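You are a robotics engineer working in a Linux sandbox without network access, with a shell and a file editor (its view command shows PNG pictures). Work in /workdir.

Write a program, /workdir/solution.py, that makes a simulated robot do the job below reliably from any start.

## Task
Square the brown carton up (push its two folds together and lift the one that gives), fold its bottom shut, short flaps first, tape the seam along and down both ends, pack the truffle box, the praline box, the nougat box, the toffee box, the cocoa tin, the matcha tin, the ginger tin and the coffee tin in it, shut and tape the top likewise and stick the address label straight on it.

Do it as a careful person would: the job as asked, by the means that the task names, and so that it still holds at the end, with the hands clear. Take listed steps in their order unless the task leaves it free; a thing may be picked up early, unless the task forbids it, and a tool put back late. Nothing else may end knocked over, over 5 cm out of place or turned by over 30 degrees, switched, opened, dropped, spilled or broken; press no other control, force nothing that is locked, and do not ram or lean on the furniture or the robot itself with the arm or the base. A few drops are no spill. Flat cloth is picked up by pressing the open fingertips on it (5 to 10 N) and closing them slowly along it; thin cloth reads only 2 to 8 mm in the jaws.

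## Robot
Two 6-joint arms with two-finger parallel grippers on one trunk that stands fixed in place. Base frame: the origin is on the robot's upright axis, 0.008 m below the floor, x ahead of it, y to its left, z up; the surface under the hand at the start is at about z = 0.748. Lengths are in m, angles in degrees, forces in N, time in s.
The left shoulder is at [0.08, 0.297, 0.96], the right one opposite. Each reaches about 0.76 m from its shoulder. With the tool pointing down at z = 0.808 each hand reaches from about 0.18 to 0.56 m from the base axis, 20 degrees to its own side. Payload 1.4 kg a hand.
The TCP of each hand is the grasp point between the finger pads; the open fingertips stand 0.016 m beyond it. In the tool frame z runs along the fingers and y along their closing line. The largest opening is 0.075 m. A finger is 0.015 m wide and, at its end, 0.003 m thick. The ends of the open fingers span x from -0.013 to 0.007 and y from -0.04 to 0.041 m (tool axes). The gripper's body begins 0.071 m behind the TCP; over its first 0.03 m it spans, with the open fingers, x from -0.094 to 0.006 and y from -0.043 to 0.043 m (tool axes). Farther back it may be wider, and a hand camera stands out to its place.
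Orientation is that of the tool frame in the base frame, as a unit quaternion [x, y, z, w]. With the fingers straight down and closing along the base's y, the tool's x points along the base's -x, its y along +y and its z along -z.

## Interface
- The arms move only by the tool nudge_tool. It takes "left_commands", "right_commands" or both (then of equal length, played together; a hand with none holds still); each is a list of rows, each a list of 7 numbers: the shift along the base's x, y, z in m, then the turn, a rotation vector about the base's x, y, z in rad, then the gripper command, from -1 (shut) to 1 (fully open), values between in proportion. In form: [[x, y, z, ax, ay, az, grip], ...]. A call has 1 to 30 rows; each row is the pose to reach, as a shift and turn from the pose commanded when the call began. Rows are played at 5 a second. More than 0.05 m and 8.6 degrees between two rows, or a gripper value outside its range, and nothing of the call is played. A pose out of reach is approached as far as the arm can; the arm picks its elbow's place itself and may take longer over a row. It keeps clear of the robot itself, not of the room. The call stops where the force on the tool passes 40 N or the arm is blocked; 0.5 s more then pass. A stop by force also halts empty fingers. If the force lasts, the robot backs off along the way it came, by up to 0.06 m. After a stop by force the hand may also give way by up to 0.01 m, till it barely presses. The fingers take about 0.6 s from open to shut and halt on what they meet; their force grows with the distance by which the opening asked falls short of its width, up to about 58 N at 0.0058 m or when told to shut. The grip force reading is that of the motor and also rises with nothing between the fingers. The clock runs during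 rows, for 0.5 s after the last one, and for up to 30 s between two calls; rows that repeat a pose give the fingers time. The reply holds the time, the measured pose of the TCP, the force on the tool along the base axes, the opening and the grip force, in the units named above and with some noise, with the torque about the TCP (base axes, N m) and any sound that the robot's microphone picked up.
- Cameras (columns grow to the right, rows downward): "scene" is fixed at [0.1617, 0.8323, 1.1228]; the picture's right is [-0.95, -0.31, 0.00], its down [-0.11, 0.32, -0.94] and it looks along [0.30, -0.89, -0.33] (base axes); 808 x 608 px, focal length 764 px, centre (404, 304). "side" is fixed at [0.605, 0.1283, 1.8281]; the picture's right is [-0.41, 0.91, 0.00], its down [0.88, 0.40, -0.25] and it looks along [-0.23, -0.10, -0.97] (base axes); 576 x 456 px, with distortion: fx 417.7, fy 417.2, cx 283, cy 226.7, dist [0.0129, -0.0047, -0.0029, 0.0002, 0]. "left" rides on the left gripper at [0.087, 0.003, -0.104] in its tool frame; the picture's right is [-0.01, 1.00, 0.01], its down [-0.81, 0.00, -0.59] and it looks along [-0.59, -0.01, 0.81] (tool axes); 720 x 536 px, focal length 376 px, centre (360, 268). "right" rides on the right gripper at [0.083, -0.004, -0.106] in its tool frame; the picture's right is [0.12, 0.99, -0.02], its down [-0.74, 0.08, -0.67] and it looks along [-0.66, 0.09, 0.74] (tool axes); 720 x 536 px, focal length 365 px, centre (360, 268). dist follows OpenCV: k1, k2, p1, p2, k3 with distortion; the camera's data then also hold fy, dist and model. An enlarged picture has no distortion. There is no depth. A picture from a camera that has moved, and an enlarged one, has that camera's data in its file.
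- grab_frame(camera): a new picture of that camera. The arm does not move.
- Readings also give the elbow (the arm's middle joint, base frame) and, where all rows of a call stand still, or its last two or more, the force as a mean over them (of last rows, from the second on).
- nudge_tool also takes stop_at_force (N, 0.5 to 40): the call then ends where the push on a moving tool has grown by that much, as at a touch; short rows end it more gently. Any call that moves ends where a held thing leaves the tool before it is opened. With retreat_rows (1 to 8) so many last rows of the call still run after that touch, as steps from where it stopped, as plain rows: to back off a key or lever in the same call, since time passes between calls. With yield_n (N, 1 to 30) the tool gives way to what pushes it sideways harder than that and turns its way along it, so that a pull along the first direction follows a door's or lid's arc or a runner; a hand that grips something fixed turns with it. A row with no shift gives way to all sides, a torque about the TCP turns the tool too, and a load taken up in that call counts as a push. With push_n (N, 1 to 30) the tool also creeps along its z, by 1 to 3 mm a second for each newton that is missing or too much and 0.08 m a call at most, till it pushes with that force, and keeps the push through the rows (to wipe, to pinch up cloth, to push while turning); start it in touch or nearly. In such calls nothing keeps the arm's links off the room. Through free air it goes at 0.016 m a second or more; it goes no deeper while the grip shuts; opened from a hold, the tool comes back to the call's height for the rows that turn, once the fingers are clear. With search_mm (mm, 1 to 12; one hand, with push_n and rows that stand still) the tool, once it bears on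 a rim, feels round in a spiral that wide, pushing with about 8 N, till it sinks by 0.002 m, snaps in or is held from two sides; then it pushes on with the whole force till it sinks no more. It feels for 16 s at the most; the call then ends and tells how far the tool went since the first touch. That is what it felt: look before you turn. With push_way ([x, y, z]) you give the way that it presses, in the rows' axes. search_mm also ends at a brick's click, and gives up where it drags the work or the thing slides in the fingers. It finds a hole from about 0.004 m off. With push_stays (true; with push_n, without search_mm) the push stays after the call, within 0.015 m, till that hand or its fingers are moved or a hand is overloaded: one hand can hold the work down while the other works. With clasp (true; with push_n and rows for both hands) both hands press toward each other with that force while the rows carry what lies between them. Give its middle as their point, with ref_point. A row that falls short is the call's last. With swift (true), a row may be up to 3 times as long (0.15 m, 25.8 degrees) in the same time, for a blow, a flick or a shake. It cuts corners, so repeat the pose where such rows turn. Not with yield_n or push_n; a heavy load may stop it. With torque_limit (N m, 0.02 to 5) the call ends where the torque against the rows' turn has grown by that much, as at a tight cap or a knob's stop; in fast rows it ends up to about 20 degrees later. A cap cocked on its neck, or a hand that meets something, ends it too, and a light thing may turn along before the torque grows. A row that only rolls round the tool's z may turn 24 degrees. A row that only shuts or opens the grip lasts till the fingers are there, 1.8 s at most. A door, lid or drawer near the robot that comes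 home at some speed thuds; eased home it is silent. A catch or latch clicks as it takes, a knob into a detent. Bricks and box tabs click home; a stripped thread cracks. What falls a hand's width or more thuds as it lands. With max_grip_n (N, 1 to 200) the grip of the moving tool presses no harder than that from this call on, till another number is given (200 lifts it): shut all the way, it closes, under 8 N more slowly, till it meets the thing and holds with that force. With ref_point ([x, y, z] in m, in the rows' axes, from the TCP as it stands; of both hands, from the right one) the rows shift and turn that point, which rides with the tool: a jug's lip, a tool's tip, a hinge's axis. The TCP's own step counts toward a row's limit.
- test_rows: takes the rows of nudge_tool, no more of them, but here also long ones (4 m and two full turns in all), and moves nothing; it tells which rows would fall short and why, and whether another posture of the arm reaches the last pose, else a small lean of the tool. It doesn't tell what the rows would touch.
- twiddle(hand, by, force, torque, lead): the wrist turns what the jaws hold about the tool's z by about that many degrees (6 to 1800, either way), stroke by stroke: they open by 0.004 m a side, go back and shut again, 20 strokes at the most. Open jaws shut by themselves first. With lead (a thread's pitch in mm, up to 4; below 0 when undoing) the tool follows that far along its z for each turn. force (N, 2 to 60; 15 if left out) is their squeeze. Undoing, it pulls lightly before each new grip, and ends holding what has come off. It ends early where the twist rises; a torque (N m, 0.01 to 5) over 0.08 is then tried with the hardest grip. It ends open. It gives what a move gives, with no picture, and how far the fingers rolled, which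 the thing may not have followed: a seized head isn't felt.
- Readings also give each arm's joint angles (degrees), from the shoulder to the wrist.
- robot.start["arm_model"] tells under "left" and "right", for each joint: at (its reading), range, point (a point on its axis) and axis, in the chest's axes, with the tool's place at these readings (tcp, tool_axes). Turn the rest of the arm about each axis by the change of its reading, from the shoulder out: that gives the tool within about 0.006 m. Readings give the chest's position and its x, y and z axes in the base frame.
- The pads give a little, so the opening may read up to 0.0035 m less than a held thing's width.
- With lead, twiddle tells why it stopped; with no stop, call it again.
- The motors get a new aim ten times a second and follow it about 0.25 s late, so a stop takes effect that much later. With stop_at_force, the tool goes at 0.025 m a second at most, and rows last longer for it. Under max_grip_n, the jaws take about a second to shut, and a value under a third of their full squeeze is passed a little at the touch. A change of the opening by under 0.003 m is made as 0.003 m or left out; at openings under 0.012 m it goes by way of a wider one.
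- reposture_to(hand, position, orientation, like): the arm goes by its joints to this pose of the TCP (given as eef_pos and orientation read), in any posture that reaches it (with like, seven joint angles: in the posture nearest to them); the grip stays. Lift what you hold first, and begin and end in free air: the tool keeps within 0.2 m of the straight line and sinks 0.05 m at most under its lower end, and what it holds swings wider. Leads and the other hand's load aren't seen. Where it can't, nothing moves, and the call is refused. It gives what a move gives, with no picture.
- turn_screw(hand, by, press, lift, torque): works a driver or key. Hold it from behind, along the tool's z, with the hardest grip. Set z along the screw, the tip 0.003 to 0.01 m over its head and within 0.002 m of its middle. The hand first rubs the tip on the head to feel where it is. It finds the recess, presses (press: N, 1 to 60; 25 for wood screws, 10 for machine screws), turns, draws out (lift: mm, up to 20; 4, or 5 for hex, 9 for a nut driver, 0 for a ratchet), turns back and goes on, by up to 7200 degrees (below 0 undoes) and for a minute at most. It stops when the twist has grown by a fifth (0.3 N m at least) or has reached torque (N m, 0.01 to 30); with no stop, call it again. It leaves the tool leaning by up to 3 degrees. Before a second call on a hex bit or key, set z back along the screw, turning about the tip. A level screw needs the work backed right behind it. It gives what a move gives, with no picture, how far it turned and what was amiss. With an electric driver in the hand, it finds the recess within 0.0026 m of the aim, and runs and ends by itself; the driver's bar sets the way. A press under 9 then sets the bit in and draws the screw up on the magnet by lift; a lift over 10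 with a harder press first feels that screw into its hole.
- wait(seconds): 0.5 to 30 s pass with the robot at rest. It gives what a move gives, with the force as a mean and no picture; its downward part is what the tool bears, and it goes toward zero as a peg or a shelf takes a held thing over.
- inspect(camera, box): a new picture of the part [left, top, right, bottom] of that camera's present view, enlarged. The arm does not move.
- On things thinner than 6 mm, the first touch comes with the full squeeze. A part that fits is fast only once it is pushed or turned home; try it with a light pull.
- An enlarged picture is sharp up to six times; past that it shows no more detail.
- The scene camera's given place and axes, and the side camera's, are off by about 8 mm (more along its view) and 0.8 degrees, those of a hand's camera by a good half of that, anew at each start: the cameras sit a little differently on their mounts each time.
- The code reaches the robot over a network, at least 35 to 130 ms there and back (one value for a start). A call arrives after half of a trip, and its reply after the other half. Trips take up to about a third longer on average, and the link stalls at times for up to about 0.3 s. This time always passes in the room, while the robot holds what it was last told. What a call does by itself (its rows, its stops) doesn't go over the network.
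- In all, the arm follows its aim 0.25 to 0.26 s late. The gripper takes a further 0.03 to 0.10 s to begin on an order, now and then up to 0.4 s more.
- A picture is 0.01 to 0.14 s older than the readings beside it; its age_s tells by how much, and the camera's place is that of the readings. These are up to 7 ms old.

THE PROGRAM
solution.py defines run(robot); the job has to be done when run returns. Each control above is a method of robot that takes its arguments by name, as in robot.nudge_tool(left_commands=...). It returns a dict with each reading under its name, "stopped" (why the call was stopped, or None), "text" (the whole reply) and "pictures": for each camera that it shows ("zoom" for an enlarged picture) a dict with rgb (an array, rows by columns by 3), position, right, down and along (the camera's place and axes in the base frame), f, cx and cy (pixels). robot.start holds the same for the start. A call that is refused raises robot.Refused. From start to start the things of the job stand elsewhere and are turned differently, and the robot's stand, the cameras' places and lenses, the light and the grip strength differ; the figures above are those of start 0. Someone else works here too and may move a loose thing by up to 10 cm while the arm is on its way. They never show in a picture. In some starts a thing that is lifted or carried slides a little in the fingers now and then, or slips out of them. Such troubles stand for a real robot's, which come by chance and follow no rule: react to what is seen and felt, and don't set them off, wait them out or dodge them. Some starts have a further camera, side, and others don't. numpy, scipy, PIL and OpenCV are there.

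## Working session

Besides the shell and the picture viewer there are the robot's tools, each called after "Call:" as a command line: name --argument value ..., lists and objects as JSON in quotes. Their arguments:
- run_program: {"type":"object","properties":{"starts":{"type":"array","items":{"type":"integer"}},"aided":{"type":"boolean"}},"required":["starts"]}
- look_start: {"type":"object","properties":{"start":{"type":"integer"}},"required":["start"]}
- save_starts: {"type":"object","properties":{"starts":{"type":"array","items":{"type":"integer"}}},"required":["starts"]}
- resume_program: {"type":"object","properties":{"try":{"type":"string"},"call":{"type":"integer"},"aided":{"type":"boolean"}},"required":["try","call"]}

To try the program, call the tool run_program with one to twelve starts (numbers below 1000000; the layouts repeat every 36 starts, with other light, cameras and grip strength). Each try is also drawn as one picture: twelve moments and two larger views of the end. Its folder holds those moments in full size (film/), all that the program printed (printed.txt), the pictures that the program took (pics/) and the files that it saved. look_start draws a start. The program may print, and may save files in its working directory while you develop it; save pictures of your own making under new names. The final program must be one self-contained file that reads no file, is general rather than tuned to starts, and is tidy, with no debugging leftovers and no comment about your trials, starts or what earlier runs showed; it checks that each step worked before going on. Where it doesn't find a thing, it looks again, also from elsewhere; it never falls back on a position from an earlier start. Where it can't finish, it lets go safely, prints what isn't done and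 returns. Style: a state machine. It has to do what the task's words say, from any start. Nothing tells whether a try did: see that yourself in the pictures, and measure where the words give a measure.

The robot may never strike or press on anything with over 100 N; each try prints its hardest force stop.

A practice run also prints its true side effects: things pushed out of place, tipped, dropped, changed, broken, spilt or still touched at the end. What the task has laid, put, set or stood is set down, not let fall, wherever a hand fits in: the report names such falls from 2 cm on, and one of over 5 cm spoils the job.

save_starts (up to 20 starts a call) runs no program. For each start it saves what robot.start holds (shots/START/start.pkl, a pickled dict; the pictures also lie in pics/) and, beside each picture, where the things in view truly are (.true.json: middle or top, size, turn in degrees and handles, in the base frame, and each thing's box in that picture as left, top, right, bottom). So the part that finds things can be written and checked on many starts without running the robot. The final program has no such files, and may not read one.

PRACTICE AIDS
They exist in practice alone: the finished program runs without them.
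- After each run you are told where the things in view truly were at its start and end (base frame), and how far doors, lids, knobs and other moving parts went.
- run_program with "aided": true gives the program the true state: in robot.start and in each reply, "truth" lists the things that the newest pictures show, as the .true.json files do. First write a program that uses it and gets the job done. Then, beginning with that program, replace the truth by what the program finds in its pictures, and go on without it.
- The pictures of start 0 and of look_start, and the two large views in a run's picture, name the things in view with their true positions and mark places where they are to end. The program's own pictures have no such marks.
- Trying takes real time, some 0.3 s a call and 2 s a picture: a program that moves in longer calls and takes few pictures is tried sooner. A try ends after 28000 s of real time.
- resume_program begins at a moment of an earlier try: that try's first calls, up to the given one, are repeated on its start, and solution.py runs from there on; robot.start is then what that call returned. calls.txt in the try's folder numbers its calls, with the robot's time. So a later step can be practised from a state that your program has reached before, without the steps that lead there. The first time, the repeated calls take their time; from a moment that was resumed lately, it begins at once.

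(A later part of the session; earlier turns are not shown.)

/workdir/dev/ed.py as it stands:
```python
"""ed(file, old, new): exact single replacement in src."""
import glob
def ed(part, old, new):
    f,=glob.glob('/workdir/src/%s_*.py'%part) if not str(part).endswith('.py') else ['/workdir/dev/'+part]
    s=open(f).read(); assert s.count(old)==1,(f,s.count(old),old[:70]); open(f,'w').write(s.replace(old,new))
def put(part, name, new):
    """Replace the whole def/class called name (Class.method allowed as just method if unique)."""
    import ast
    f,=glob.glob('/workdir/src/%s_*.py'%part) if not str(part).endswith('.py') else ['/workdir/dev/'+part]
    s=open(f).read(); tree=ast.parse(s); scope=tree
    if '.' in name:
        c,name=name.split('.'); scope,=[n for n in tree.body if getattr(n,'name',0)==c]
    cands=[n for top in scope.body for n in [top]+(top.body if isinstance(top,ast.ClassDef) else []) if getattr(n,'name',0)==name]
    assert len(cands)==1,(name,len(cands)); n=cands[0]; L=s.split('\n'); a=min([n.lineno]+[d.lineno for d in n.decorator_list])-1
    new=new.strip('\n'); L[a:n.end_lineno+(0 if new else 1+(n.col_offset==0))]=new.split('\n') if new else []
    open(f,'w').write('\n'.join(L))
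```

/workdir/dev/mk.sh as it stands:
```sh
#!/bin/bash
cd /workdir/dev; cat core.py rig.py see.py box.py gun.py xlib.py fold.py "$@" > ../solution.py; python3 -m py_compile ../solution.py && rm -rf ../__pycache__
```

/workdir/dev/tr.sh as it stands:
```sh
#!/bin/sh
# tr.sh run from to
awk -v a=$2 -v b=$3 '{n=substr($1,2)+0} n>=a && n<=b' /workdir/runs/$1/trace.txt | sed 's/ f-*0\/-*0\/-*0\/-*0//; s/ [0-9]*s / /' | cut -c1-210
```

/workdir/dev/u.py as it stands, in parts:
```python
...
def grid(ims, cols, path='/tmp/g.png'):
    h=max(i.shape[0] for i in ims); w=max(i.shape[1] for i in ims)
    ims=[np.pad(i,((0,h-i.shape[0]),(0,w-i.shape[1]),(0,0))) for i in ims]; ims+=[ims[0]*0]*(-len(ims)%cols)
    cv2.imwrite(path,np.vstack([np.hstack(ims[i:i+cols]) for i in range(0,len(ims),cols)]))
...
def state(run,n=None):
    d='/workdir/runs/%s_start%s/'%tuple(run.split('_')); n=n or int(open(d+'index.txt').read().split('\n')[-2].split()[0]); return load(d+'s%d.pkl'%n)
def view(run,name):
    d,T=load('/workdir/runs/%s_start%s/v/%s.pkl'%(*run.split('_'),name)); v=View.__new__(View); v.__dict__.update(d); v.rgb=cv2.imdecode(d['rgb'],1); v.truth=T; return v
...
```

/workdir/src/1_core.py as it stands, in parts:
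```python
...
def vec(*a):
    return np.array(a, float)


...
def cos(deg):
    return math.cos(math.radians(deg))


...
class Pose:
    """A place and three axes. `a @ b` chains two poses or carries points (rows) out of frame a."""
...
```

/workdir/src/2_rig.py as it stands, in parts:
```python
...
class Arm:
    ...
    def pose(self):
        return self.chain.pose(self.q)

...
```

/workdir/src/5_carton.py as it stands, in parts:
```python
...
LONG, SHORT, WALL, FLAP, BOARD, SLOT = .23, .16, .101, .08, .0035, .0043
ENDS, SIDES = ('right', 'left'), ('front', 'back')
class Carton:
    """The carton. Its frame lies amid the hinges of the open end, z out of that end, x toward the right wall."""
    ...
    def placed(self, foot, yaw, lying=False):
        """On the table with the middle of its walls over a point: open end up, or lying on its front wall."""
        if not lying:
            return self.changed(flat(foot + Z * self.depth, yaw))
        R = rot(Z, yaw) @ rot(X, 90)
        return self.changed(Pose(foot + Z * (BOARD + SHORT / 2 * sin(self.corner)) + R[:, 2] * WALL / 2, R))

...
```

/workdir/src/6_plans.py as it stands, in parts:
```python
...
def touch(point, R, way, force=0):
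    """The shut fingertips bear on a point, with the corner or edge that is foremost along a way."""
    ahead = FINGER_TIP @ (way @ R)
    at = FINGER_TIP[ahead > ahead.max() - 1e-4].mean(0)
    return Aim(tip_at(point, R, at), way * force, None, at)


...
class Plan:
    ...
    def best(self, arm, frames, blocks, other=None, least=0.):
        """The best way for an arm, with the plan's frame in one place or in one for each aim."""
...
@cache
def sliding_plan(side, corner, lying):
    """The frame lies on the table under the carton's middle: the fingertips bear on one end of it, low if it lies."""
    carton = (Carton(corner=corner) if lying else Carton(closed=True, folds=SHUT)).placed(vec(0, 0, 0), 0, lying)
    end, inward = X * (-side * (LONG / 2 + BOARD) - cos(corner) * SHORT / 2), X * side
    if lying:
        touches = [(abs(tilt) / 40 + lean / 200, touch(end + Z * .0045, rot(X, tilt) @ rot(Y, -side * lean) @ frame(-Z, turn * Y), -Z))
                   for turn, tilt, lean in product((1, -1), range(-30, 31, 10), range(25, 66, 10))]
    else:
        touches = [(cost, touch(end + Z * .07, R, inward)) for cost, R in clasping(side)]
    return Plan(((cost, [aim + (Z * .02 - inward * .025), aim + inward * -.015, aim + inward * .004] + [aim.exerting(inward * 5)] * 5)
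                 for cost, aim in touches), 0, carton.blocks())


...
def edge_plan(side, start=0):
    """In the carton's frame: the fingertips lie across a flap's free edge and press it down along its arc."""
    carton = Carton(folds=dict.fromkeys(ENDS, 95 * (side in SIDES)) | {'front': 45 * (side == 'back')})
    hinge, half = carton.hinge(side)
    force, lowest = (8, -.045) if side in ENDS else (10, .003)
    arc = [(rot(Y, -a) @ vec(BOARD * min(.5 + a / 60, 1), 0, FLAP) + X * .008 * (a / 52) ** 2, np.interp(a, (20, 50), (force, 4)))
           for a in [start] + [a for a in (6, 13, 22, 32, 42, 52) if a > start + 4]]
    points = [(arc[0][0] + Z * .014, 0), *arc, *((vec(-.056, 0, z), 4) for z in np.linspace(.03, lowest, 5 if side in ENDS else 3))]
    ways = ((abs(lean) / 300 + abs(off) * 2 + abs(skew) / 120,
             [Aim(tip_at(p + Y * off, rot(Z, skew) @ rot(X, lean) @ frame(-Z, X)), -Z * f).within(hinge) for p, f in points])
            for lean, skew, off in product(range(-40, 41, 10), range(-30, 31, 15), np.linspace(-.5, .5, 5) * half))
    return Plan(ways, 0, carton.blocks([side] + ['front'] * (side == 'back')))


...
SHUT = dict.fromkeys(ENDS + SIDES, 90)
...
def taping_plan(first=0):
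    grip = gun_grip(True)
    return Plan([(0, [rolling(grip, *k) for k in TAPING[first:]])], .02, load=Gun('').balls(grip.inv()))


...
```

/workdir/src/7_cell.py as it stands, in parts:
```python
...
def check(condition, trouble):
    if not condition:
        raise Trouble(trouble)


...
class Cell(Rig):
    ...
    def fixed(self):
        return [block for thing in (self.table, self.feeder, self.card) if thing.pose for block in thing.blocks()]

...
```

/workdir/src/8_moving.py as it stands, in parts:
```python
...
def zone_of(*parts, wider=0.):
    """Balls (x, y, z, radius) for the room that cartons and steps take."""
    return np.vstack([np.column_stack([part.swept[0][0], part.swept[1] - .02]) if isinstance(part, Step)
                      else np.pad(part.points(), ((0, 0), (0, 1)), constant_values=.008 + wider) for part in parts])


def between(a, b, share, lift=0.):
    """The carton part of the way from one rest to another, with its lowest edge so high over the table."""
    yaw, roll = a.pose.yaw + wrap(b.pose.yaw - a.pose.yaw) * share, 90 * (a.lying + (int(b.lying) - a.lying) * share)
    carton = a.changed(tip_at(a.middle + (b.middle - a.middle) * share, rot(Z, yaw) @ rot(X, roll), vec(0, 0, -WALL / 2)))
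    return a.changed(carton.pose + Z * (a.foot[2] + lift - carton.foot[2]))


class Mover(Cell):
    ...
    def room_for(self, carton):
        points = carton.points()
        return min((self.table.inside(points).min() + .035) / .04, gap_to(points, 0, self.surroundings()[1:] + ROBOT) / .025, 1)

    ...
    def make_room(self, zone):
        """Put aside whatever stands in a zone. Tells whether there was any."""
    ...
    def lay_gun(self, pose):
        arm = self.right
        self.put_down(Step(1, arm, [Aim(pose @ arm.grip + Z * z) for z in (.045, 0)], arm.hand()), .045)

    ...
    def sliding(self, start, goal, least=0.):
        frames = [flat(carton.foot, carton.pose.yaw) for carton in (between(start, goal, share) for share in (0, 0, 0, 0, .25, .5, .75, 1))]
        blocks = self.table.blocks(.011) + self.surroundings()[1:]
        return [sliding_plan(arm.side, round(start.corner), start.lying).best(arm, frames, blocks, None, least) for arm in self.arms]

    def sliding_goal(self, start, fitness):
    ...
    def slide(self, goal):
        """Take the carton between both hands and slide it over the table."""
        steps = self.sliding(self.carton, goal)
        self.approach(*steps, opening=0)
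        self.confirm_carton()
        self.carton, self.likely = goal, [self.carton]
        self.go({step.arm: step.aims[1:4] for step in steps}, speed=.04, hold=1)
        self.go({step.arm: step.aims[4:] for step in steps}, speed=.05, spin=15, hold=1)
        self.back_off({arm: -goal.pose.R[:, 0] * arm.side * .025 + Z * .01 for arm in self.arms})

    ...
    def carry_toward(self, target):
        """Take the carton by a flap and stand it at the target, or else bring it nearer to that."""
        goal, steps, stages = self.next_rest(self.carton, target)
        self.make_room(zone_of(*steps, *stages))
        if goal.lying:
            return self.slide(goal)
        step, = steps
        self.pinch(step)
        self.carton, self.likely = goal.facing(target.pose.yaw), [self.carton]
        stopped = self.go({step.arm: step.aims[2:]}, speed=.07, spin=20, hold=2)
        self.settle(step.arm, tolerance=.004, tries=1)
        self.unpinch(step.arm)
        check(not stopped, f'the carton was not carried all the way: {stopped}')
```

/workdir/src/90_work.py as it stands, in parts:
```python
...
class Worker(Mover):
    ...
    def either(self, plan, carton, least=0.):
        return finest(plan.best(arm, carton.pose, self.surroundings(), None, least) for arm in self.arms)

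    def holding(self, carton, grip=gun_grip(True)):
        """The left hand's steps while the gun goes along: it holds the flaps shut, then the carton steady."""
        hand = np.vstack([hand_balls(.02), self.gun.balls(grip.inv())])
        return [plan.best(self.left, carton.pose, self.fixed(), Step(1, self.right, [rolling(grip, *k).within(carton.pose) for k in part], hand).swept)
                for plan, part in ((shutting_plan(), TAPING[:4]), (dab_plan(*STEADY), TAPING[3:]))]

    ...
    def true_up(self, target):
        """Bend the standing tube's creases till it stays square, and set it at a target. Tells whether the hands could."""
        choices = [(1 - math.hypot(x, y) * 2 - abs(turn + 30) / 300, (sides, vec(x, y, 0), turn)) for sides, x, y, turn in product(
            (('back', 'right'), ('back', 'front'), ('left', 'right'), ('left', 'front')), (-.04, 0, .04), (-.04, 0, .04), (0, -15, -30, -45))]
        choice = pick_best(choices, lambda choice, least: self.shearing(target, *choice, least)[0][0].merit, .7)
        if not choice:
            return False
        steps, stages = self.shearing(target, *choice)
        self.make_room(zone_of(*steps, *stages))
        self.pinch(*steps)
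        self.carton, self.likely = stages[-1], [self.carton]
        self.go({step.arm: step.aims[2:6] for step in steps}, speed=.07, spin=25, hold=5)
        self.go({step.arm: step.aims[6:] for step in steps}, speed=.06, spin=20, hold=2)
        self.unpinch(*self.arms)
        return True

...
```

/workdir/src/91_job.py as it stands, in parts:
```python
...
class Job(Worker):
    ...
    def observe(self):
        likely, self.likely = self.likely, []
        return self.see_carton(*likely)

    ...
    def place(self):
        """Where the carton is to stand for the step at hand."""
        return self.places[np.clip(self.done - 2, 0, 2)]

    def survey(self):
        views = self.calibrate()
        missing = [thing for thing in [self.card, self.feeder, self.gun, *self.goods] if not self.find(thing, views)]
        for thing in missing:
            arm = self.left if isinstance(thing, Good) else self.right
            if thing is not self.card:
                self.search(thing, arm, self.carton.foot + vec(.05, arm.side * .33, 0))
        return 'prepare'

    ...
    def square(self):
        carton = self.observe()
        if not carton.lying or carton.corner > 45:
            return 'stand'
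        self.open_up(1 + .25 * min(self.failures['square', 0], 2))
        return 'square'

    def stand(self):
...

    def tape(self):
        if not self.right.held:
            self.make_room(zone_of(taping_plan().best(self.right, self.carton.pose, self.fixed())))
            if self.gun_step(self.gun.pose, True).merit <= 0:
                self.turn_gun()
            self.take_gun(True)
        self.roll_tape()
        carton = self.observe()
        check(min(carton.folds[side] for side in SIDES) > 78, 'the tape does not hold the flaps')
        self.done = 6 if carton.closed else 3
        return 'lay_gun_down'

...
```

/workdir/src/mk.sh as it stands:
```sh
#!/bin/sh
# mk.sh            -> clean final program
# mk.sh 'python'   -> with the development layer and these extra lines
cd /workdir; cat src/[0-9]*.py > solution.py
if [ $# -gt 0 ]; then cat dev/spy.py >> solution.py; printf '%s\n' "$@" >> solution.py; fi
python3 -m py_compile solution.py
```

Call:
resume_program --try "062_start1" --call 120 --aided true

```text
start 1: the program ran to its end; ended at 344 s after 135 calls; force stops 0; side effects: none; picture: runs/063_start1/film.png
truly, at the start (base frame, m): brown carton middle [0.449, 0.033, 0.741], turned -77.0 degrees; truffle box middle [0.644, 0.073, 0.757], turned 122.0 degrees; brown carton inside top [0.406, 0.023, 0.823], turned -77.0 degrees; praline box middle [0.416, 0.324, 0.757], turned 47.0 degrees; nougat box middle [0.547, 0.418, 0.757], turned -84.0 degrees; toffee box middle [0.671, 0.206, 0.757], turned -5.0 degrees; cocoa tin middle [0.755, 0.239, 0.758], turned -164.0 degrees; matcha tin middle [0.541, 0.311, 0.758], turned -94.0 degrees; ginger tin middle [0.357, 0.407, 0.758], turned -153.0 degrees; coffee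 tin middle [0.512, 0.193, 0.758], turned 143.0 degrees; address label middle [0.443, -0.511, 0.814], turned -115.0 degrees; label feeder middle [0.473, -0.525, 0.777], turned -115.0 degrees; red tape gun middle [0.495, -0.345, 0.768], turned -4.0 degrees; brown carton right bottom flap middle [0.407, -0.177, 0.744], turned to -0.0 degrees (shut 90.0, open 0.0); brown carton back bottom flap middle [0.395, -0.143, 0.751], turned to 0.0 degrees (shut 90.0, open 0.0); brown carton left wall middle [0.442, 0.067, 0.748], turned to 2.0 degrees (shut 90.0, open 0.0)
truly, at the end (base frame, m): brown carton middle [0.359, -0.237, 0.871], turned -47.0 degrees; truffle box middle [0.644, 0.073, 0.757], turned 122.0 degrees; brown carton inside top [0.419, -0.182, 0.915], turned -47.0 degrees; praline box middle [0.416, 0.324, 0.757], turned 47.0 degrees; nougat box middle [0.547, 0.418, 0.757], turned -84.0 degrees; toffee box middle [0.671, 0.206, 0.757], turned -5.0 degrees; cocoa tin middle [0.755, 0.239, 0.758], turned -164.0 degrees; matcha tin middle [0.541, 0.311, 0.758], turned -94.0 degrees; ginger tin middle [0.357, 0.407, 0.758], turned -153.0 degrees; coffee tin middle [0.366, 0.509, 0.758], turned 143.0 degrees; address label middle [0.443, -0.511, 0.814], turned -115.0 degrees; brown carton front bottom flap middle [0.381, -0.217, 0.949], turned to 47.0 degrees (shut 90.0, open 0.0); brown carton left bottom flap middle [0.368, -0.129, 0.918], turned to 88.7 degrees (shut 90.0, open 0.0); brown carton right bottom flap middle [0.474, -0.239, 0.918], turned to 89.2 degrees (shut 90.0, open 0.0); brown carton back bottom flap middle [0.463, -0.149, 0.952], turned to 41.9 degrees (shut 90.0, open 0.0); brown carton left wall middle [0.341, -0.098, 0.871], turned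 to 87.8 degrees (shut 90.0, open 0.0)
truly, parts that move: brown carton right bottom flap turns from 90 (shut) to 0 (open) degrees: -0 at the start, -0.4 to 160.5 on the way, 89.2 at the end; brown carton back bottom flap turns from 90 (shut) to 0 (open) degrees: 0 at the start, -13 to 82.2 on the way, 41.9 at the end; brown carton left wall turns from 90 (shut) to 0 (open) degrees: 2 at the start, 2 to 129.3 on the way, 87.8 at the end; brown carton front bottom flap turns from 90 (shut) to 0 (open) degrees: 0 at the start, -0.4 to 90.3 on the way, 47 at the end; brown carton back wall turns from 90 (shut) to 0 (open) degrees: 178 at the start, 50.7 to 178 on the way, 92.2 at the end; brown carton left bottom flap turns from 90 (shut) to 0 (open) degrees: 0 at the start, -0.1 to 156.3 on the way, 88.7 at the end; brown carton left top flap turns from 90 (shut) to 0 (open) degrees: 0 at the start, 0 to 0.1 on the way, 0.1 at the end; brown carton front top flap turns from 90 (shut) to 0 (open) degrees: 0 at the start, 0 to 0.6 on the way, 0.6 at the end
resumed 062_start1 120.0
  #139 see 0.74 (447,-131,131) y-48 UP c95 f2/1/-1/-2 | T(444,-132,132) y-48 t90 c94 f0/0/0/-1
= stand -> stand #139 195s cpu1
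= stand -> fold #139 195s cpu2
  #161 see 0.76 (467,-160,131) y-44 UP c88 f64/1/-0/-2 | T(465,-161,132) y-44 t90 c88 f62/-0/0/-1
= fold -> fold #161 226s cpu4
  #182 see 0.73 (453,-136,130) y-45 UP c89 f63/65/-1/-1 | T(450,-136,132) y-45 t90 c88 f62/65/-0/-1
= fold -> fold #182 251s cpu5
  !! 191 fold.crease stopped in row 2 (right hand): the held thing left the tool; the commanded pose is now the measured one ['stopped in row 2 (right hand): the held thing left the tool; the commanded pose is now the']
  #197 see 0.69 (453,-143,131) y-43 UP c88 f93/65/-2/-1 | T(451,-142,132) y-43 t90 c88 f97/65/-0/-1
= fold -> fold #197 270s cpu6
  !! 206 fold.crease stopped in row 1 (right hand): the held thing left the tool; the commanded pose is now the measured one ['stopped in row 1 (right hand): the held thing left the tool; the commanded pose is now the']
  #212 see 0.65 (455,-144,131) y-44 UP c88 f93/93/-1/-2 | T(452,-143,132) y-44 t90 c88 f89/89/-0/-1
= fold -> fold #212 290s cpu7
  #234 see 0.66 (439,-158,130) y-49 UP c91 f93/93/47/-4 | T(435,-156,132) y-49 t90 c90 f89/87/47/-4
= fold -> fold #234 315s cpu8
  #255 see 0.62 (423,-181,131) y-47 UP c89 f93/93/47/45 | T(421,-182,132) y-47 t90 c88 f89/89/47/42
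= fold -> fold #255 344s cpu9
= fold -> tape #255 344s cpu9
Not done: taping its bottom, packing the goods, folding its top, taping its top, sticking the label on, putting the tape gun back
```

```bash
cd /workdir; dev/tr.sh 063_start1 128 157 | cut -d' ' -f1,3-; dev/tr.sh 063_start1 187 192| cut -d' ' -f1,3- | cut -c1-120;  dev/tr.sh 063_start1 218 251| cut -d' ' -f1,3-
```

```text
#128 l(518,-96,235) e(-2,1,3) F(-2,2,-1) w45 r(530,-208,227) e(-3,-2,6) F(-1,1,0) w45 | T(442,-123,132) y-48 t90 c60 f0/0/0/-1
#129 l(519,-97,233) e(-1,0,1) F(-1,1,0) w45 r(532,-207,218) e(-1,-1,-3) F(-2,-0,-1) w45 | T(442,-123,132) y-48 t90 c60 f0/0/0/-1
#130 l(520,-98,235) e(-0,-1,3) F(1,-1,1) w3 | T(444,-122,132) y-48 t90 c60
#131 r(533,-207,219) e(0,-1,-2) F(-2,-0,-0) w3 | T(444,-122,132) y-48 t90 c60
#132 l(503,-66,235) e(1,-2,3) F(-5,1,-1) w3 r(452,-238,218) e(3,1,-3) F(2,1,1) w3 | T(453,-143,132) y-90 t90 c60 f1/0/0/0
#133 l(496,-67,235) e(1,-3,2) F(2,-1,1) w3 r(531,-209,220) e(-0,-1,-2) F(-5,-1,-0) w3 | T(444,-132,132) y-48 t90 c60
#134 l(497,-67,235) e(1,-2,2) F(1,0,0) w35 r(531,-209,219) e(-0,-1,-3) F(-3,-1,-1) w35 | T(444,-132,132) y-48 t90 c60 f0/0/0/-1
#135 l(481,-53,266) e(0,-4,1) F(3,-2,1) w35 r(523,-214,259) e(-1,2,-4) F(-8,-0,-5) w35 | T(444,-132,132) y-48 t90 c60 f0/0/0/-1
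#136 l(397,21,266) e(-0,-1,-0) F(2,-1,1) w75 r(313,-193,288) e(1,0,1) F(2,0,2) w75 | T(444,-132,132) y-48 t90 c94 f0/0/0/-1
#140 r(537,-202,273) e(-1,-1,2) F(4,2,1) w0 | T(444,-132,132) y-48 t90 c94 f0/0/0/-1
#141 r(537,-201,272) e(-1,1,1) F(0,0,0) w0 | T(444,-132,132) y-48 t90 c94 f0/0/0/-1
#142 r(539,-202,271) e(-0,-0,-0) F(-3,-0,-2) w0 | T(444,-132,132) y-48 t90 c94 f0/0/0/-1
#146 r(540,-201,258) e(1,0,0) F(2,0,4) w0 | T(442,-134,132) y-44 t90 c94 f-0/0/0/-1
#147 r(535,-196,256) e(6,-5,-0) F(-2,-2,7) w0 | T(442,-134,132) y-44 t90 c94 f3/0/0/-1
#148 r(527,-188,255) e(5,-5,2) F(1,-0,10) w0 | T(442,-134,132) y-44 t90 c94 f11/0/0/-1
#149 r(517,-178,252) e(2,-3,4) F(2,-1,8) w0 | T(442,-133,132) y-44 t90 c94 f21/0/0/-1
#150 r(500,-162,238) e(-8,6,-1) F(0,1,7) w0 | T(442,-133,132) y-44 t90 c94 f41/0/0/-1
#151 r(496,-158,229) e(-7,5,-0) F(-0,2,7) w0 | T(442,-135,132) y-42 t90 c94 f51/0/0/-1
#152 r(496,-158,198) e(-6,3,-9) F(-2,-0,3) w0 | T(447,-147,142) y-41 t90 c94 f80/0/0/-1
#153 r(498,-160,185) e(-4,1,-4) F(-1,1,3) w0 | T(450,-150,145) y-41 t90 c94 f92/0/0/-1
#154 r(502,-163,168) e(0,-2,-2) F(-1,-0,2) w0 | T(459,-156,132) y-43 t90 c94 f98/0/0/-1
#155 r(504,-164,151) e(3,-3,0) F(-0,-0,3) w0 | T(459,-156,132) y-43 t90 c94 f111/0/0/-1
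#156 r(506,-162,135) e(4,-2,2) F(0,-0,2) w0 | T(459,-156,132) y-43 t90 c94 f122/-0/0/-1
#157 r(502,-161,272) e(0,-0,0) F(-3,-2,-1) w0 | T(465,-161,132) y-44 t90 c94 f62/-0/0/-1
#188 r(497,-238,153) e(1,-0,6) F(-1,0,4) w75 | T(450,-136,132) y-45 t90 c88 f125/65/-0/-1
#189 r(500,-241,153) e(-3,3,5) F(-3,0,1) w50 | T(454,-145,132) y-43 t90 c88 f126/65/-0/-1
#190 r(504,-243,153) e(2,1,6) F(1,0,3) w29 | T(452,-141,132) y-43 t90 c88 f142/65/-0/-1
#191 r(506,-244,154) e(-0,-0,-0) F(-1,-0,2) w17 | T(450,-137,132) y-43 t90 c88 f160/65/-0/-1 !! stopped in row 2 (right 
#192 r(506,-244,154) e(3,-0,7) F(4,1,6) w16 | T(450,-137,132) y-43 t90 c88 f160/65/-0/-1
#220 l(354,-164,263) e(-1,-0,2) F(2,-3,7) w0 | T(452,-144,132) y-44 t90 c88 f89/89/-0/-1
#221 l(358,-158,259) e(-5,-1,-2) F(0,-2,12) w0 | T(452,-143,132) y-44 t90 c88 f89/89/1/-1
#222 l(362,-154,258) e(-7,-4,-1) F(-3,-0,10) w0 | T(452,-143,132) y-44 t90 c88 f89/89/4/-1
#223 l(370,-147,258) e(-6,-4,1) F(-2,-0,11) w0 | T(453,-143,132) y-44 t90 c88 f89/89/10/-1
#224 l(381,-141,257) e(-2,-6,6) F(-1,-3,11) w0 | T(456,-142,132) y-44 t90 c89 f89/87/14/-1
#225 l(392,-137,256) e(2,-8,13) F(-2,-1,9) w0 | T(460,-142,132) y-44 t90 c91 f89/87/18/-1
#226 l(410,-117,237) e(15,6,3) F(0,-1,7) w0 | T(458,-143,132) y-44 t90 c91 f89/87/46/-1
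#227 l(413,-111,209) e(16,10,-2) F(2,-1,7) w0 | T(456,-145,132) y-44 t90 c90 f89/88/70/-3
#228 l(394,-111,185) e(-2,10,-13) F(2,0,4) w0 | T(433,-152,132) y-49 t90 c90 f89/90/88/-4
#229 l(394,-112,182) e(-3,9,-3) F(-1,4,5) w0 | T(433,-153,132) y-49 t90 c90 f89/90/90/-4
#230 l(396,-120,280) e(-1,1,5) F(-4,3,-2) w0 | T(435,-156,132) y-49 t90 c90 f89/87/47/-4
#231 l(406,10,270) e(-1,1,4) F(-8,1,-3) w75 r(321,-207,285) e(-0,-0,-2) F(1,-1,-0) w75 | T(435,-156,132) y-49 t90 c90 f89/87/47/-4
#235 l(502,-100,277) e(-3,1,3) F(-6,5,-3) w0 r(281,-453,244) e(0,3,2) F(-0,1,-0) w75 | T(436,-159,132) y-49 t90 c90 f89/87/47/-4
#236 l(505,-99,276) e(0,1,1) F(-2,0,-0) w0 | T(436,-159,132) y-49 t90 c90 f89/87/47/-4
#237 l(505,-101,274) e(0,0,-0) F(-1,2,-2) w0 | T(436,-159,132) y-49 t90 c90 f89/87/47/-4
#241 l(505,-102,262) e(1,-2,2) F(3,-2,6) w0 | T(438,-161,132) y-49 t90 c90 f89/87/47/-4
#242 l(500,-105,258) e(5,4,-2) F(3,-3,10) w0 | T(438,-161,132) y-49 t90 c90 f89/87/47/-1
#243 l(494,-110,257) e(6,5,-2) F(3,1,10) w0 | T(437,-162,132) y-49 t90 c90 f89/87/47/3
#244 l(484,-119,256) e(5,3,1) F(3,1,11) w0 | T(436,-163,132) y-49 t90 c90 f89/87/47/11
#245 l(479,-124,257) e(7,5,7) F(2,2,8) w0 | T(433,-165,132) y-49 t90 c90 f89/87/47/13
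#246 l(467,-136,257) e(3,-1,15) F(3,2,8) w0 | T(423,-175,131) y-49 t90 c90 f89/87/46/14
#247 l(466,-143,257) e(7,-4,25) F(2,1,8) w0 | T(421,-179,131) y-49 t90 c90 f89/88/46/15
#248 l(444,-165,234) e(-13,-23,23) F(-1,-0,9) w0 | T(426,-178,132) y-49 t90 c90 f89/89/46/47
#249 l(448,-145,191) e(-8,-3,-6) F(2,-2,8) w0 | T(426,-175,132) y-48 t90 c90 f89/89/68/78
#250 l(451,-144,186) e(-5,-2,3) F(-0,-0,9) w0 | T(426,-175,132) y-48 t90 c90 f90/89/71/82
#251 l(457,-141,279) e(1,1,5) F(-2,4,-2) w0 | T(421,-182,132) y-47 t90 c90 f89/89/47/42
```

```bash
cd /workdir/dev && ./q <<'E'
from u import *
job=state('063_1',255); c=job.carton; print(c.foot,c.pose.yaw)
def fit(c):
    return min(taping_plan().best(job.right, c.pose, job.fixed()).merit,*(s.merit for s in job.holding(c)))
for yaw in (-55,-47,-39):
    print('yaw',yaw,' x:',*['%4d'%x for x in range(380,501,20)])
    for y in range(-200,-59,20):
        print('y',y,'     ',*['%4d'%max(-1,100*fit(c.placed(vec(x/1e3,y/1e3,job.table.z),yaw))) for x in range(380,501,20)])
goal=c.placed(job.place.foot,job.place.pose.yaw)
print([s.merit for s in job.sliding(c,goal)], job.room_for(c), job.gun.pose.p, job.gun.pose.yaw)
E
```

```text
[ 0.423 -0.181  0.742] -47.14890464964288
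yaw -55  x:  380  400  420  440  460  480  500
y -200         75   75   62   62   61   41   13
y -180         75   62   62   62   59   21    0
y -160         71   62   62   60   47   11   -1
y -140         62   60   59   51   29   -1   -1
y -120         56   51   34   17   -1   -1   -1
y -100         27    7   -1   -1   -1   -1   -1
y -80         -1   -1   -1   -1   -1   -1   -1
y -60         -1   -1   -1   -1   -1   -1   -1
yaw -47  x:  380  400  420  440  460  480  500
y -200         -1   78   75   75   62   55   -1
y -180         -1   78   75   75   71   62    6
y -160         -1   78   78   75   75   62   45
y -140         -1   81   78   75   75   62   62
y -120         -1   81   78   75   62   62   62
y -100         -1   81   65   62   62   62   60
y -80         -1   62   62   59   59   51   42
y -60         -1   49   51   40   27   17    8
yaw -39  x:  380  400  420  440  460  480  500
y -200         -1   46   78   24   -1   -1   -1
y -180         -1   -1   81   78   -1   -1   -1
y -160         -1   -1   81   78   30   -1   -1
y -140         -1   -1   81   81   69   -1   -1
y -120         -1   -1   90   81   78    1   -1
y -100         -1   -1   90   81   78   26   -1
y -80         -1   -1   90   82   81   46   -1
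y -60         -1   -1   91   83   81   60   -1
[0.9864529802199704, 0.8558021795338856] 0.1817047040771673 [ 0.351 -0.666  0.742] 27.9268461719374
```

View /workdir/runs/063_start1/film.png

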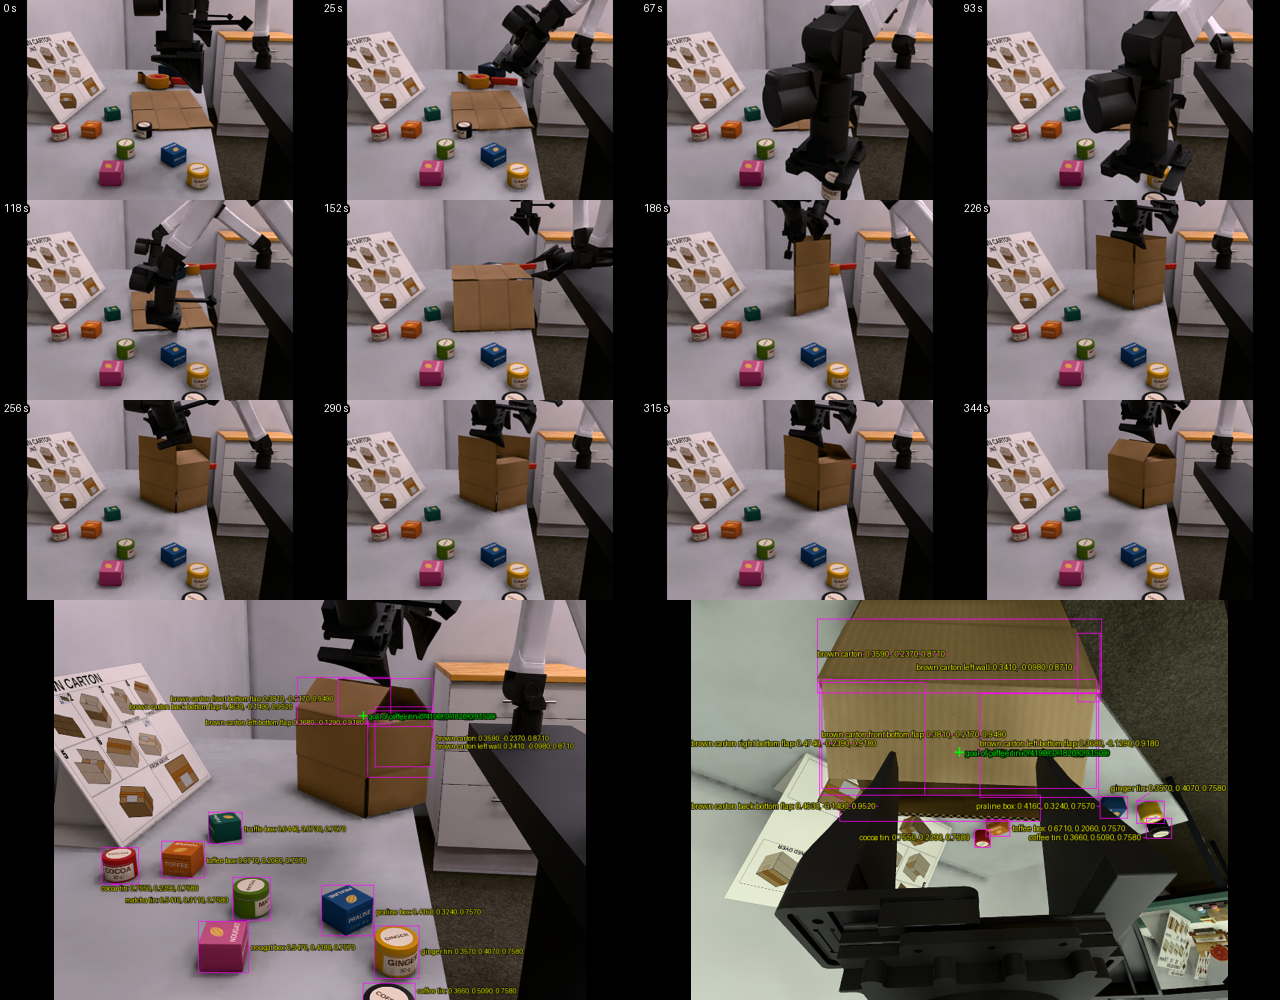

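```bash
cd /workdir/dev && ./q <<'E'
from ed import *
ed(6,'''def sliding_plan(side, corner, lying):
    """The frame lies on the table under the carton's middle: the fingertips bear on one end of it, low if it lies."""
    carton = (Carton(corner=corner) if lying else Carton(closed=True, folds=SHUT)).placed(vec(0, 0, 0), 0, lying)
    end, inward = X * (-side * (LONG / 2 + BOARD) - cos(corner) * SHORT / 2), X * side
''','''def sliding_plan(side, corner, lying, closed, *folds):
    """The frame lies on the table under the carton's middle: the fingertips bear on one end of it, low if it lies."""
    carton = Carton(Pose(), corner, closed, dict(zip(ENDS + SIDES, folds))).placed(vec(0, 0, 0), 0, lying)
    end, inward = X * (-side * (LONG / 2 + BOARD) - lying * cos(corner) * SHORT / 2), X * side
''')
ed(6,"touch(end + Z * .07, R, inward)","touch(end + Z * (.07 if closed else .11), R, inward)")
ed(8,'''        return [sliding_plan(arm.side, round(start.corner), start.lying).best(arm, frames, blocks, None, least) for arm in self.arms]
''','''        shape = round(start.corner), start.lying, start.closed, *(round(fold / 45) * 45 for fold in start.folds.values())
        return [sliding_plan(arm.side, *shape).best(arm, frames, blocks, None, least) for arm in self.arms]
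''')
ed(8,'''        steps = self.sliding(self.carton, goal)
        self.approach''','''        steps = self.sliding(self.carton, goal)
        check(min(step.merit for step in steps) > 0, 'the hands cannot slide the carton')
        self.make_room(zone_of(*steps, goal, between(self.carton, goal, .5)))
        self.approach''')
ed(8,'''        self.make_room(zone_of(*steps, *stages))
        if goal.lying:
            return self.slide(goal)
        step, = steps
''','''        if goal.lying:
            return self.slide(goal)
        step, = steps
        self.make_room(zone_of(step, *stages))
''')
put(90,'Worker.fit_for_shutting','''    def fit_for_taping(self, carton, least=0.):
        merit = self.room_for(carton)
        if merit > least:
            merit = min(merit, taping_plan().best(self.right, carton.pose, self.fixed(), None, least).merit)
        return min(merit, *(step.merit for step in self.holding(carton))) if merit > least else merit

    def fit_for_shutting(self, carton, least=0.):
        """How well the hands can fold and tape a carton that stands like this."""
        merit = self.fit_for_taping(carton, least)
        for plan in [*map(edge_plan, ENDS + SIDES), *map(squeeze_plan, ENDS)]:
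            if merit > least:
                merit = min(merit, self.either(plan, carton, least).merit)
        return merit
''')
ed(91,'''    def survey(self):''','''    def set_right(self, fitness):
        """Slide the carton back to its place if it has strayed too far. Tells whether it had."""
        strayed = fitness(self.carton) < .35 * fitness(self.place)
        if strayed:
            if self.right.held:
                self.lay_gun(self.gun.pose)
            self.slide(self.carton.placed(self.place.foot, self.place.pose.yaw))
            self.observe()
        return strayed

    def survey(self):''')
ed(91,'''            return 'stand'
        standing =''','''            return 'stand'
        if self.set_right(self.fit_for_shutting):
            return 'fold'
        standing =''')
ed(91,'''    def tape(self):
''','''    def tape(self):
        if self.set_right(self.fit_for_taping):
            return 'tape'
''')
ed(6,"(8, -.045) if side in ENDS else (10, .003)","(9, -.045) if side in ENDS else (13, .003)")
ed(6,"np.interp(a, (20, 50), (force, 4))","np.interp(a, (25, 52), (force, 4))")
E
cd /workdir; src/mk.sh "def UNTIL(job): return job.state=='pack' or sum(job.failures.values())>1 or job.n>520" "RESUME=255" "def HOOK(job): job.failures.clear(); job.state='tape'"
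```

```text
(no output)
```

Call:
resume_program --try "063_start1" --call 255 --aided true

```text
start 1: the program ran to its end; ended at 597 s after 171 calls; force stops 0; side effects: none; picture: runs/064_start1/film.png
truly, at the start (base frame, m): brown carton middle [0.449, 0.033, 0.741], turned -77.0 degrees; truffle box middle [0.644, 0.073, 0.757], turned 122.0 degrees; brown carton inside top [0.406, 0.023, 0.823], turned -77.0 degrees; praline box middle [0.416, 0.324, 0.757], turned 47.0 degrees; nougat box middle [0.547, 0.418, 0.757], turned -84.0 degrees; toffee box middle [0.671, 0.206, 0.757], turned -5.0 degrees; cocoa tin middle [0.755, 0.239, 0.758], turned -164.0 degrees; matcha tin middle [0.541, 0.311, 0.758], turned -94.0 degrees; ginger tin middle [0.357, 0.407, 0.758], turned -153.0 degrees; coffee tin middle [0.512, 0.193, 0.758], turned 143.0 degrees; address label middle [0.443, -0.511, 0.814], turned -115.0 degrees; label feeder middle [0.473, -0.525, 0.777], turned -115.0 degrees; red tape gun middle [0.495, -0.345, 0.768], turned -4.0 degrees; brown carton right bottom flap middle [0.407, -0.177, 0.744], turned to -0.0 degrees (shut 90.0, open 0.0); brown carton back bottom flap middle [0.395, -0.143, 0.751], turned to 0.0 degrees (shut 90.0, open 0.0); brown carton left wall middle [0.442, 0.067, 0.748], turned to 2.0 degrees (shut 90.0, open 0.0)
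truly, at the end (base frame, m): brown carton middle [0.406, -0.201, 0.871], turned -37.0 degrees; truffle box middle [0.47, 0.376, 0.757], turned -136.0 degrees; brown carton inside top [0.456, -0.136, 0.915], turned -37.0 degrees; praline box middle [0.416, 0.324, 0.757], turned 47.0 degrees; nougat box middle [0.547, 0.418, 0.757], turned -84.0 degrees; toffee box middle [0.441, 0.454, 0.757], turned -45.0 degrees; cocoa tin middle [0.348, 0.274, 0.758], turned -117.0 degrees; matcha tin middle [0.541, 0.311, 0.758], turned -94.0 degrees; ginger tin middle [0.357, 0.407, 0.758], turned -153.0 degrees; coffee tin middle [0.366, 0.509, 0.758], turned 143.0 degrees; address label middle [0.443, -0.511, 0.814], turned -115.0 degrees; brown carton front bottom flap middle [0.431, -0.169, 0.921], turned to 90.3 degrees (shut 90.0, open 0.0); brown carton left bottom flap middle [0.397, -0.093, 0.918], turned to 90.0 degrees (shut 90.0, open 0.0); brown carton left wall middle [0.365, -0.067, 0.871], turned to 87.6 degrees (shut 90.0, open 0.0); brown carton right bottom flap middle [0.52, -0.183, 0.918], turned to 90.0 degrees (shut 90.0, open 0.0); brown carton back bottom flap middle [0.486, -0.107, 0.921], turned to 90.1 degrees (shut 90.0, open 0.0)
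truly, parts that move: brown carton right bottom flap turns from 90 (shut) to 0 (open) degrees: -0 at the start, -0.4 to 160.5 on the way, 90 at the end; brown carton back bottom flap turns from 90 (shut) to 0 (open) degrees: 0 at the start, -4.4 to 90.3 on the way, 90.1 at the end; brown carton left wall turns from 90 (shut) to 0 (open) degrees: 2 at the start, 2 to 94.2 on the way, 87.6 at the end; brown carton left bottom flap turns from 90 (shut) to 0 (open) degrees: 0 at the start, -0.1 to 156.3 on the way, 90 at the end; brown carton front bottom flap turns from 90 (shut) to 0 (open) degrees: 0.1 at the start, -0.4 to 90.3 on the way, 90.3 at the end; brown carton right wall turns from 90 (shut) to 0 (open) degrees: 60.4 at the start, 60.4 to 135 on the way, 87.6 at the end; brown carton back wall turns from 90 (shut) to 0 (open) degrees: 119.6 at the start, 85.6 to 119.6 on the way, 92.4 at the end; brown carton right top flap turns from 90 (shut) to 0 (open) degrees: 0.4 at the start, 0.4 to 0.4 on the way, 0.4 at the end
resumed 063_start1 255.0
  #269 see 0.71 (442,-134,130) y-45 UP c87 f93/93/47/43 | T(432,-158,132) y-45 t90 c88 f89/89/47/42
= tape -> tape #269 363s cpu2
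  #323 see 0.60 (450,-143,130) y-42 UP c88 f90/90/91/89 | T(449,-139,132) y-41 t90 c88 f90/90/90/90
= tape -> lay_gun_down #323 448s cpu3
  !! 325 lower.travel None ['heard: snap']
= lay_gun_down -> gather #331 467s cpu4
= gather -> gather #350 492s cpu4
gather: the hand does not get down to the truffle box
  #365 see 0.69 (449,-138,130) y-42 UP c89 f90/90/91/89 | T(449,-139,132) y-41 t90 c88 f90/90/90/90
= gather -> gather #365 512s cpu4
= gather -> gather #383 537s cpu5
= gather -> gather #392 552s cpu5
  #397 cocoa tin off (3,3) 0
= gather -> gather #410 575s cpu5
= gather -> turn_over #410 575s cpu5
  #414 see 0.72 (450,-140,129) y-41 UP c88 f90/90/91/88 | T(449,-139,132) y-41 t90 c88 f90/90/90/90
  #419 CONF 0.61 (458,-138,130) y-37 UP c88 f90/90/91/89 | T(456,-139,132) y-37 t90 c88 f90/90/90/90
turn_over: the carton has shifted
  #426 see 0.74 (461,-136,129) y-37 UP c88 f90/90/91/88 | T(456,-139,132) y-37 t90 c88 f90/90/90/90
= turn_over -> turn_over #426 597s cpu8
Not done: packing the goods, folding its top, taping its top, sticking the label on, putting the tape gun back
```

```bash
cd /workdir && cat > dev/tr.sh <<'E'
#!/bin/sh
# tr.sh run from to   (repeats of the carton's truth and of the caller are left out)
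awk -v a=$2 -v b=$3 '{n=substr($1,2)+0} n>=a && n<=b' /workdir/runs/$1/trace.txt | python3 -c "
import sys,re
last=who=None
for l in sys.stdin:
    head,_,rest=l.rstrip().partition(' | '); t,_,x=rest.partition(' !! '); n,_,w,h=head.split(' ',3)
    h=re.sub(r'-0([,)])',r'0\1',h).replace('(',' ').replace(')','')
    print(n,'' if w==who else w.split('.')[-1],h,'' if t==last else '|'+t,re.sub(r'[\[\]\x27]|heard: ','',x)[:40]); last,who=t,w
"
E
dev/tr.sh 064_start1 262 264; dev/tr.sh 064_start1 272 326
```

```text
#263 slide l 345,-96,115 e 3,-2,5 F -1,2,-2 w0 r 500,-266,110 e -3,2,0 F 5,-5,-2 w0 |T(421,-182,132) y-47 t90 c88 f89/89/47/42 
#264  l 365,-49,115 e 1,-5,4 F -1,1,-2 w0 r 523,-215,107 e -2,2,-3 F 4,-5,-1 w0 |T(432,-158,132) y-45 t90 c88 f89/89/47/42 
#272 grasp r 319,-703,13 e 1,-1,3 F 0,0,2 w45 |T(441,-133,132) y-45 t90 c88 f89/89/47/42 
#273 settle r 319,-699,9 e 0,2,-1 F 0,-2,-1 w45  
#274  r 318,-700,9 e -1,1,-2 F 0,2,0 w45  
#275 jaws r 319,-702,10 e 0,0,0 F -1,1,0 w22  
#276 back_off r 314,-702,59 e -1,2,-5 F 0,1,-4 w22  
#277 travel r 617,-283,302 e 2,-2,-2 F 4,-1,-2 w22  
#278  l 390,-81,266 e -2,2,2 F -2,3,-1 w75  
#279 settle l 393,-85,266 e 1,-1,2 F -3,4,-3 w75  
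#280  l 393,-84,262 e 1,-1,-2 F 0,-2,0 w75  
#281  l 392,-83,262 e 0,0,-2 F 0,1,1 w75  
#284 roll_tape l 384,-73,178 e -2,4,-6 F 0,1,12 w49 |T(441,-133,132) y-45 t90 c88 f89/90/90/90 
#285 roll r 539,-233,127 e 1,-1,0 F 9,-2,-1 w22  
#286 settle r 537,-232,127 e -1,0,0 F 2,-1,-4 w22  
#287 roll r 528,-223,128 e -5,4,1 F -2,-1,-6 w22 |T(440,-133,132) y-45 t90 c88 f89/90/90/90 
#288  r 525,-222,142 e -8,4,0 F 1,-2,-5 w22 |T(440,-132,133) y-45 t90 c88 f89/90/90/90  rip
#289  r 524,-222,154 e -9,5,-3 F 0,-2,-5 w22 |T(439,-132,133) y-45 t90 c88 f89/90/90/90  rip
#290  r 523,-221,174 e -10,6,1 F 0,-3,-6 w22 |T(439,-131,133) y-45 t90 c88 f89/90/90/90  rip
#291 roll r 536,-229,175 e 2,-2,2 F -3,1,-6 w22 |T(441,-133,132) y-45 t90 c88 f89/90/90/90 
#292  r 535,-227,190 e 2,-1,3 F 0,0,-3 w22  
#293  r 529,-220,195 e 3,0,0 F -3,1,-7 w22  
#294  r 515,-208,196 e 0,1,1 F 2,-1,-3 w22  
#295 roll r 516,-209,193 e 1,-1,1 F 4,-2,3 w22   rip
#296  r 489,-182,193 e 5,-5,0 F 2,-1,3 w22   rip
#297 back_off l 387,-77,216 e 1,0,2 F -4,4,-3 w50  
#298 travel l 494,-93,207 e 0,2,4 F -9,5,-2 w0 |T(440,-134,132) y-45 t90 c88 f90/90/90/90 
#299 settle l 494,-96,203 e 0,-1,0 F -8,4,-1 w0  
#300 dab l 482,-90,176 e -2,2,-8 F 1,0,15 w0  
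#301 roll r 443,-140,193 e 1,-6,0 F 2,0,3 w22   rip, rip
#302  r 408,-101,193 e 1,-2,1 F 1,0,1 w22   rip, rip
#303  r 370,-68,193 e -2,-6,0 F 0,1,4 w22   rip
#304 roll r 370,-61,199 e -2,2,6 F 0,2,-1 w22  
#305  r 356,-50,195 e -2,-2,0 F 1,-2,-5 w22  
#306  r 349,-44,185 e -1,-4,0 F -1,-1,-4 w22  
#307  r 348,-41,173 e -1,-1,3 F 0,0,-2 w22  
#308 settle r 349,-42,168 e 0,-2,-1 F -2,-5,-5 w22  
#309  r 348,-40,169 e -1,0,0 F 0,-2,-5 w22  
#310 roll r 351,-46,172 e 0,-4,2 F -4,3,-5 w22   rip
#311  r 352,-45,159 e 1,-3,7 F -4,4,-3 w22   rip
#312  r 351,-44,143 e 0,-3,5 F -4,4,-3 w22   rip
#313  r 351,-44,128 e 0,-2,6 F -3,4,-2 w22  
#314  r 351,-44,113 e 0,-3,5 F -4,3,-3 w22  
#315  r 356,-52,112 e 5,-10,5 F -4,6,-5 w22 |T(447,-138,132) y-42 t90 c88 f90/90/90/90 
#316  r 357,-51,113 e 6,-9,5 F -4,4,-5 w22  
#317  r 362,-47,122 e 11,-6,15 F -5,4,-4 w22 |T(449,-139,132) y-42 t90 c88 f90/90/90/90 
#318  r 329,-13,107 e -1,7,0 F 0,-1,-5 w22  
#319 back_off l 484,-92,216 e -1,0,2 F -5,4,-2 w0 |T(449,-139,132) y-41 t90 c88 f90/90/90/90 
#320 travel l 260,487,243 e 3,-2,1 F 4,2,3 w0  
#321 travel l 391,72,262 e 0,5,1 F -7,2,-4 w75  
#325 travel r 317,-703,60 e -1,-1,5 F -2,6,-4 w22   snap
#326 settle r 319,-701,55 e 0,0,0 F -1,1,-4 w22  
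```

```bash
cd /workdir/dev && ls ../runs/064_start1/v | tr '\n' ' '; ./q <<'E'
from u import *
grid([cv2.resize(view('064_1',n).rgb[:,:,::-1],(640,480)) for n in ('322l','323s','412l','413r')],2)
E
```

```text
260l.pkl 261r.pkl 262s.pkl 267l.pkl 268r.pkl 269s.pkl 271r.pkl 282l.pkl 283s.pkl 322l.pkl 323s.pkl 335l.pkl 354l.pkl 363l.pkl 364r.pkl 365s.pkl 369l.pkl 386l.pkl 397l.pkl 412l.pkl 413r.pkl 414s.pkl 417l.pkl 418r.pkl 419s.pkl 424l.pkl 425r.pkl 426s.pkl 
```

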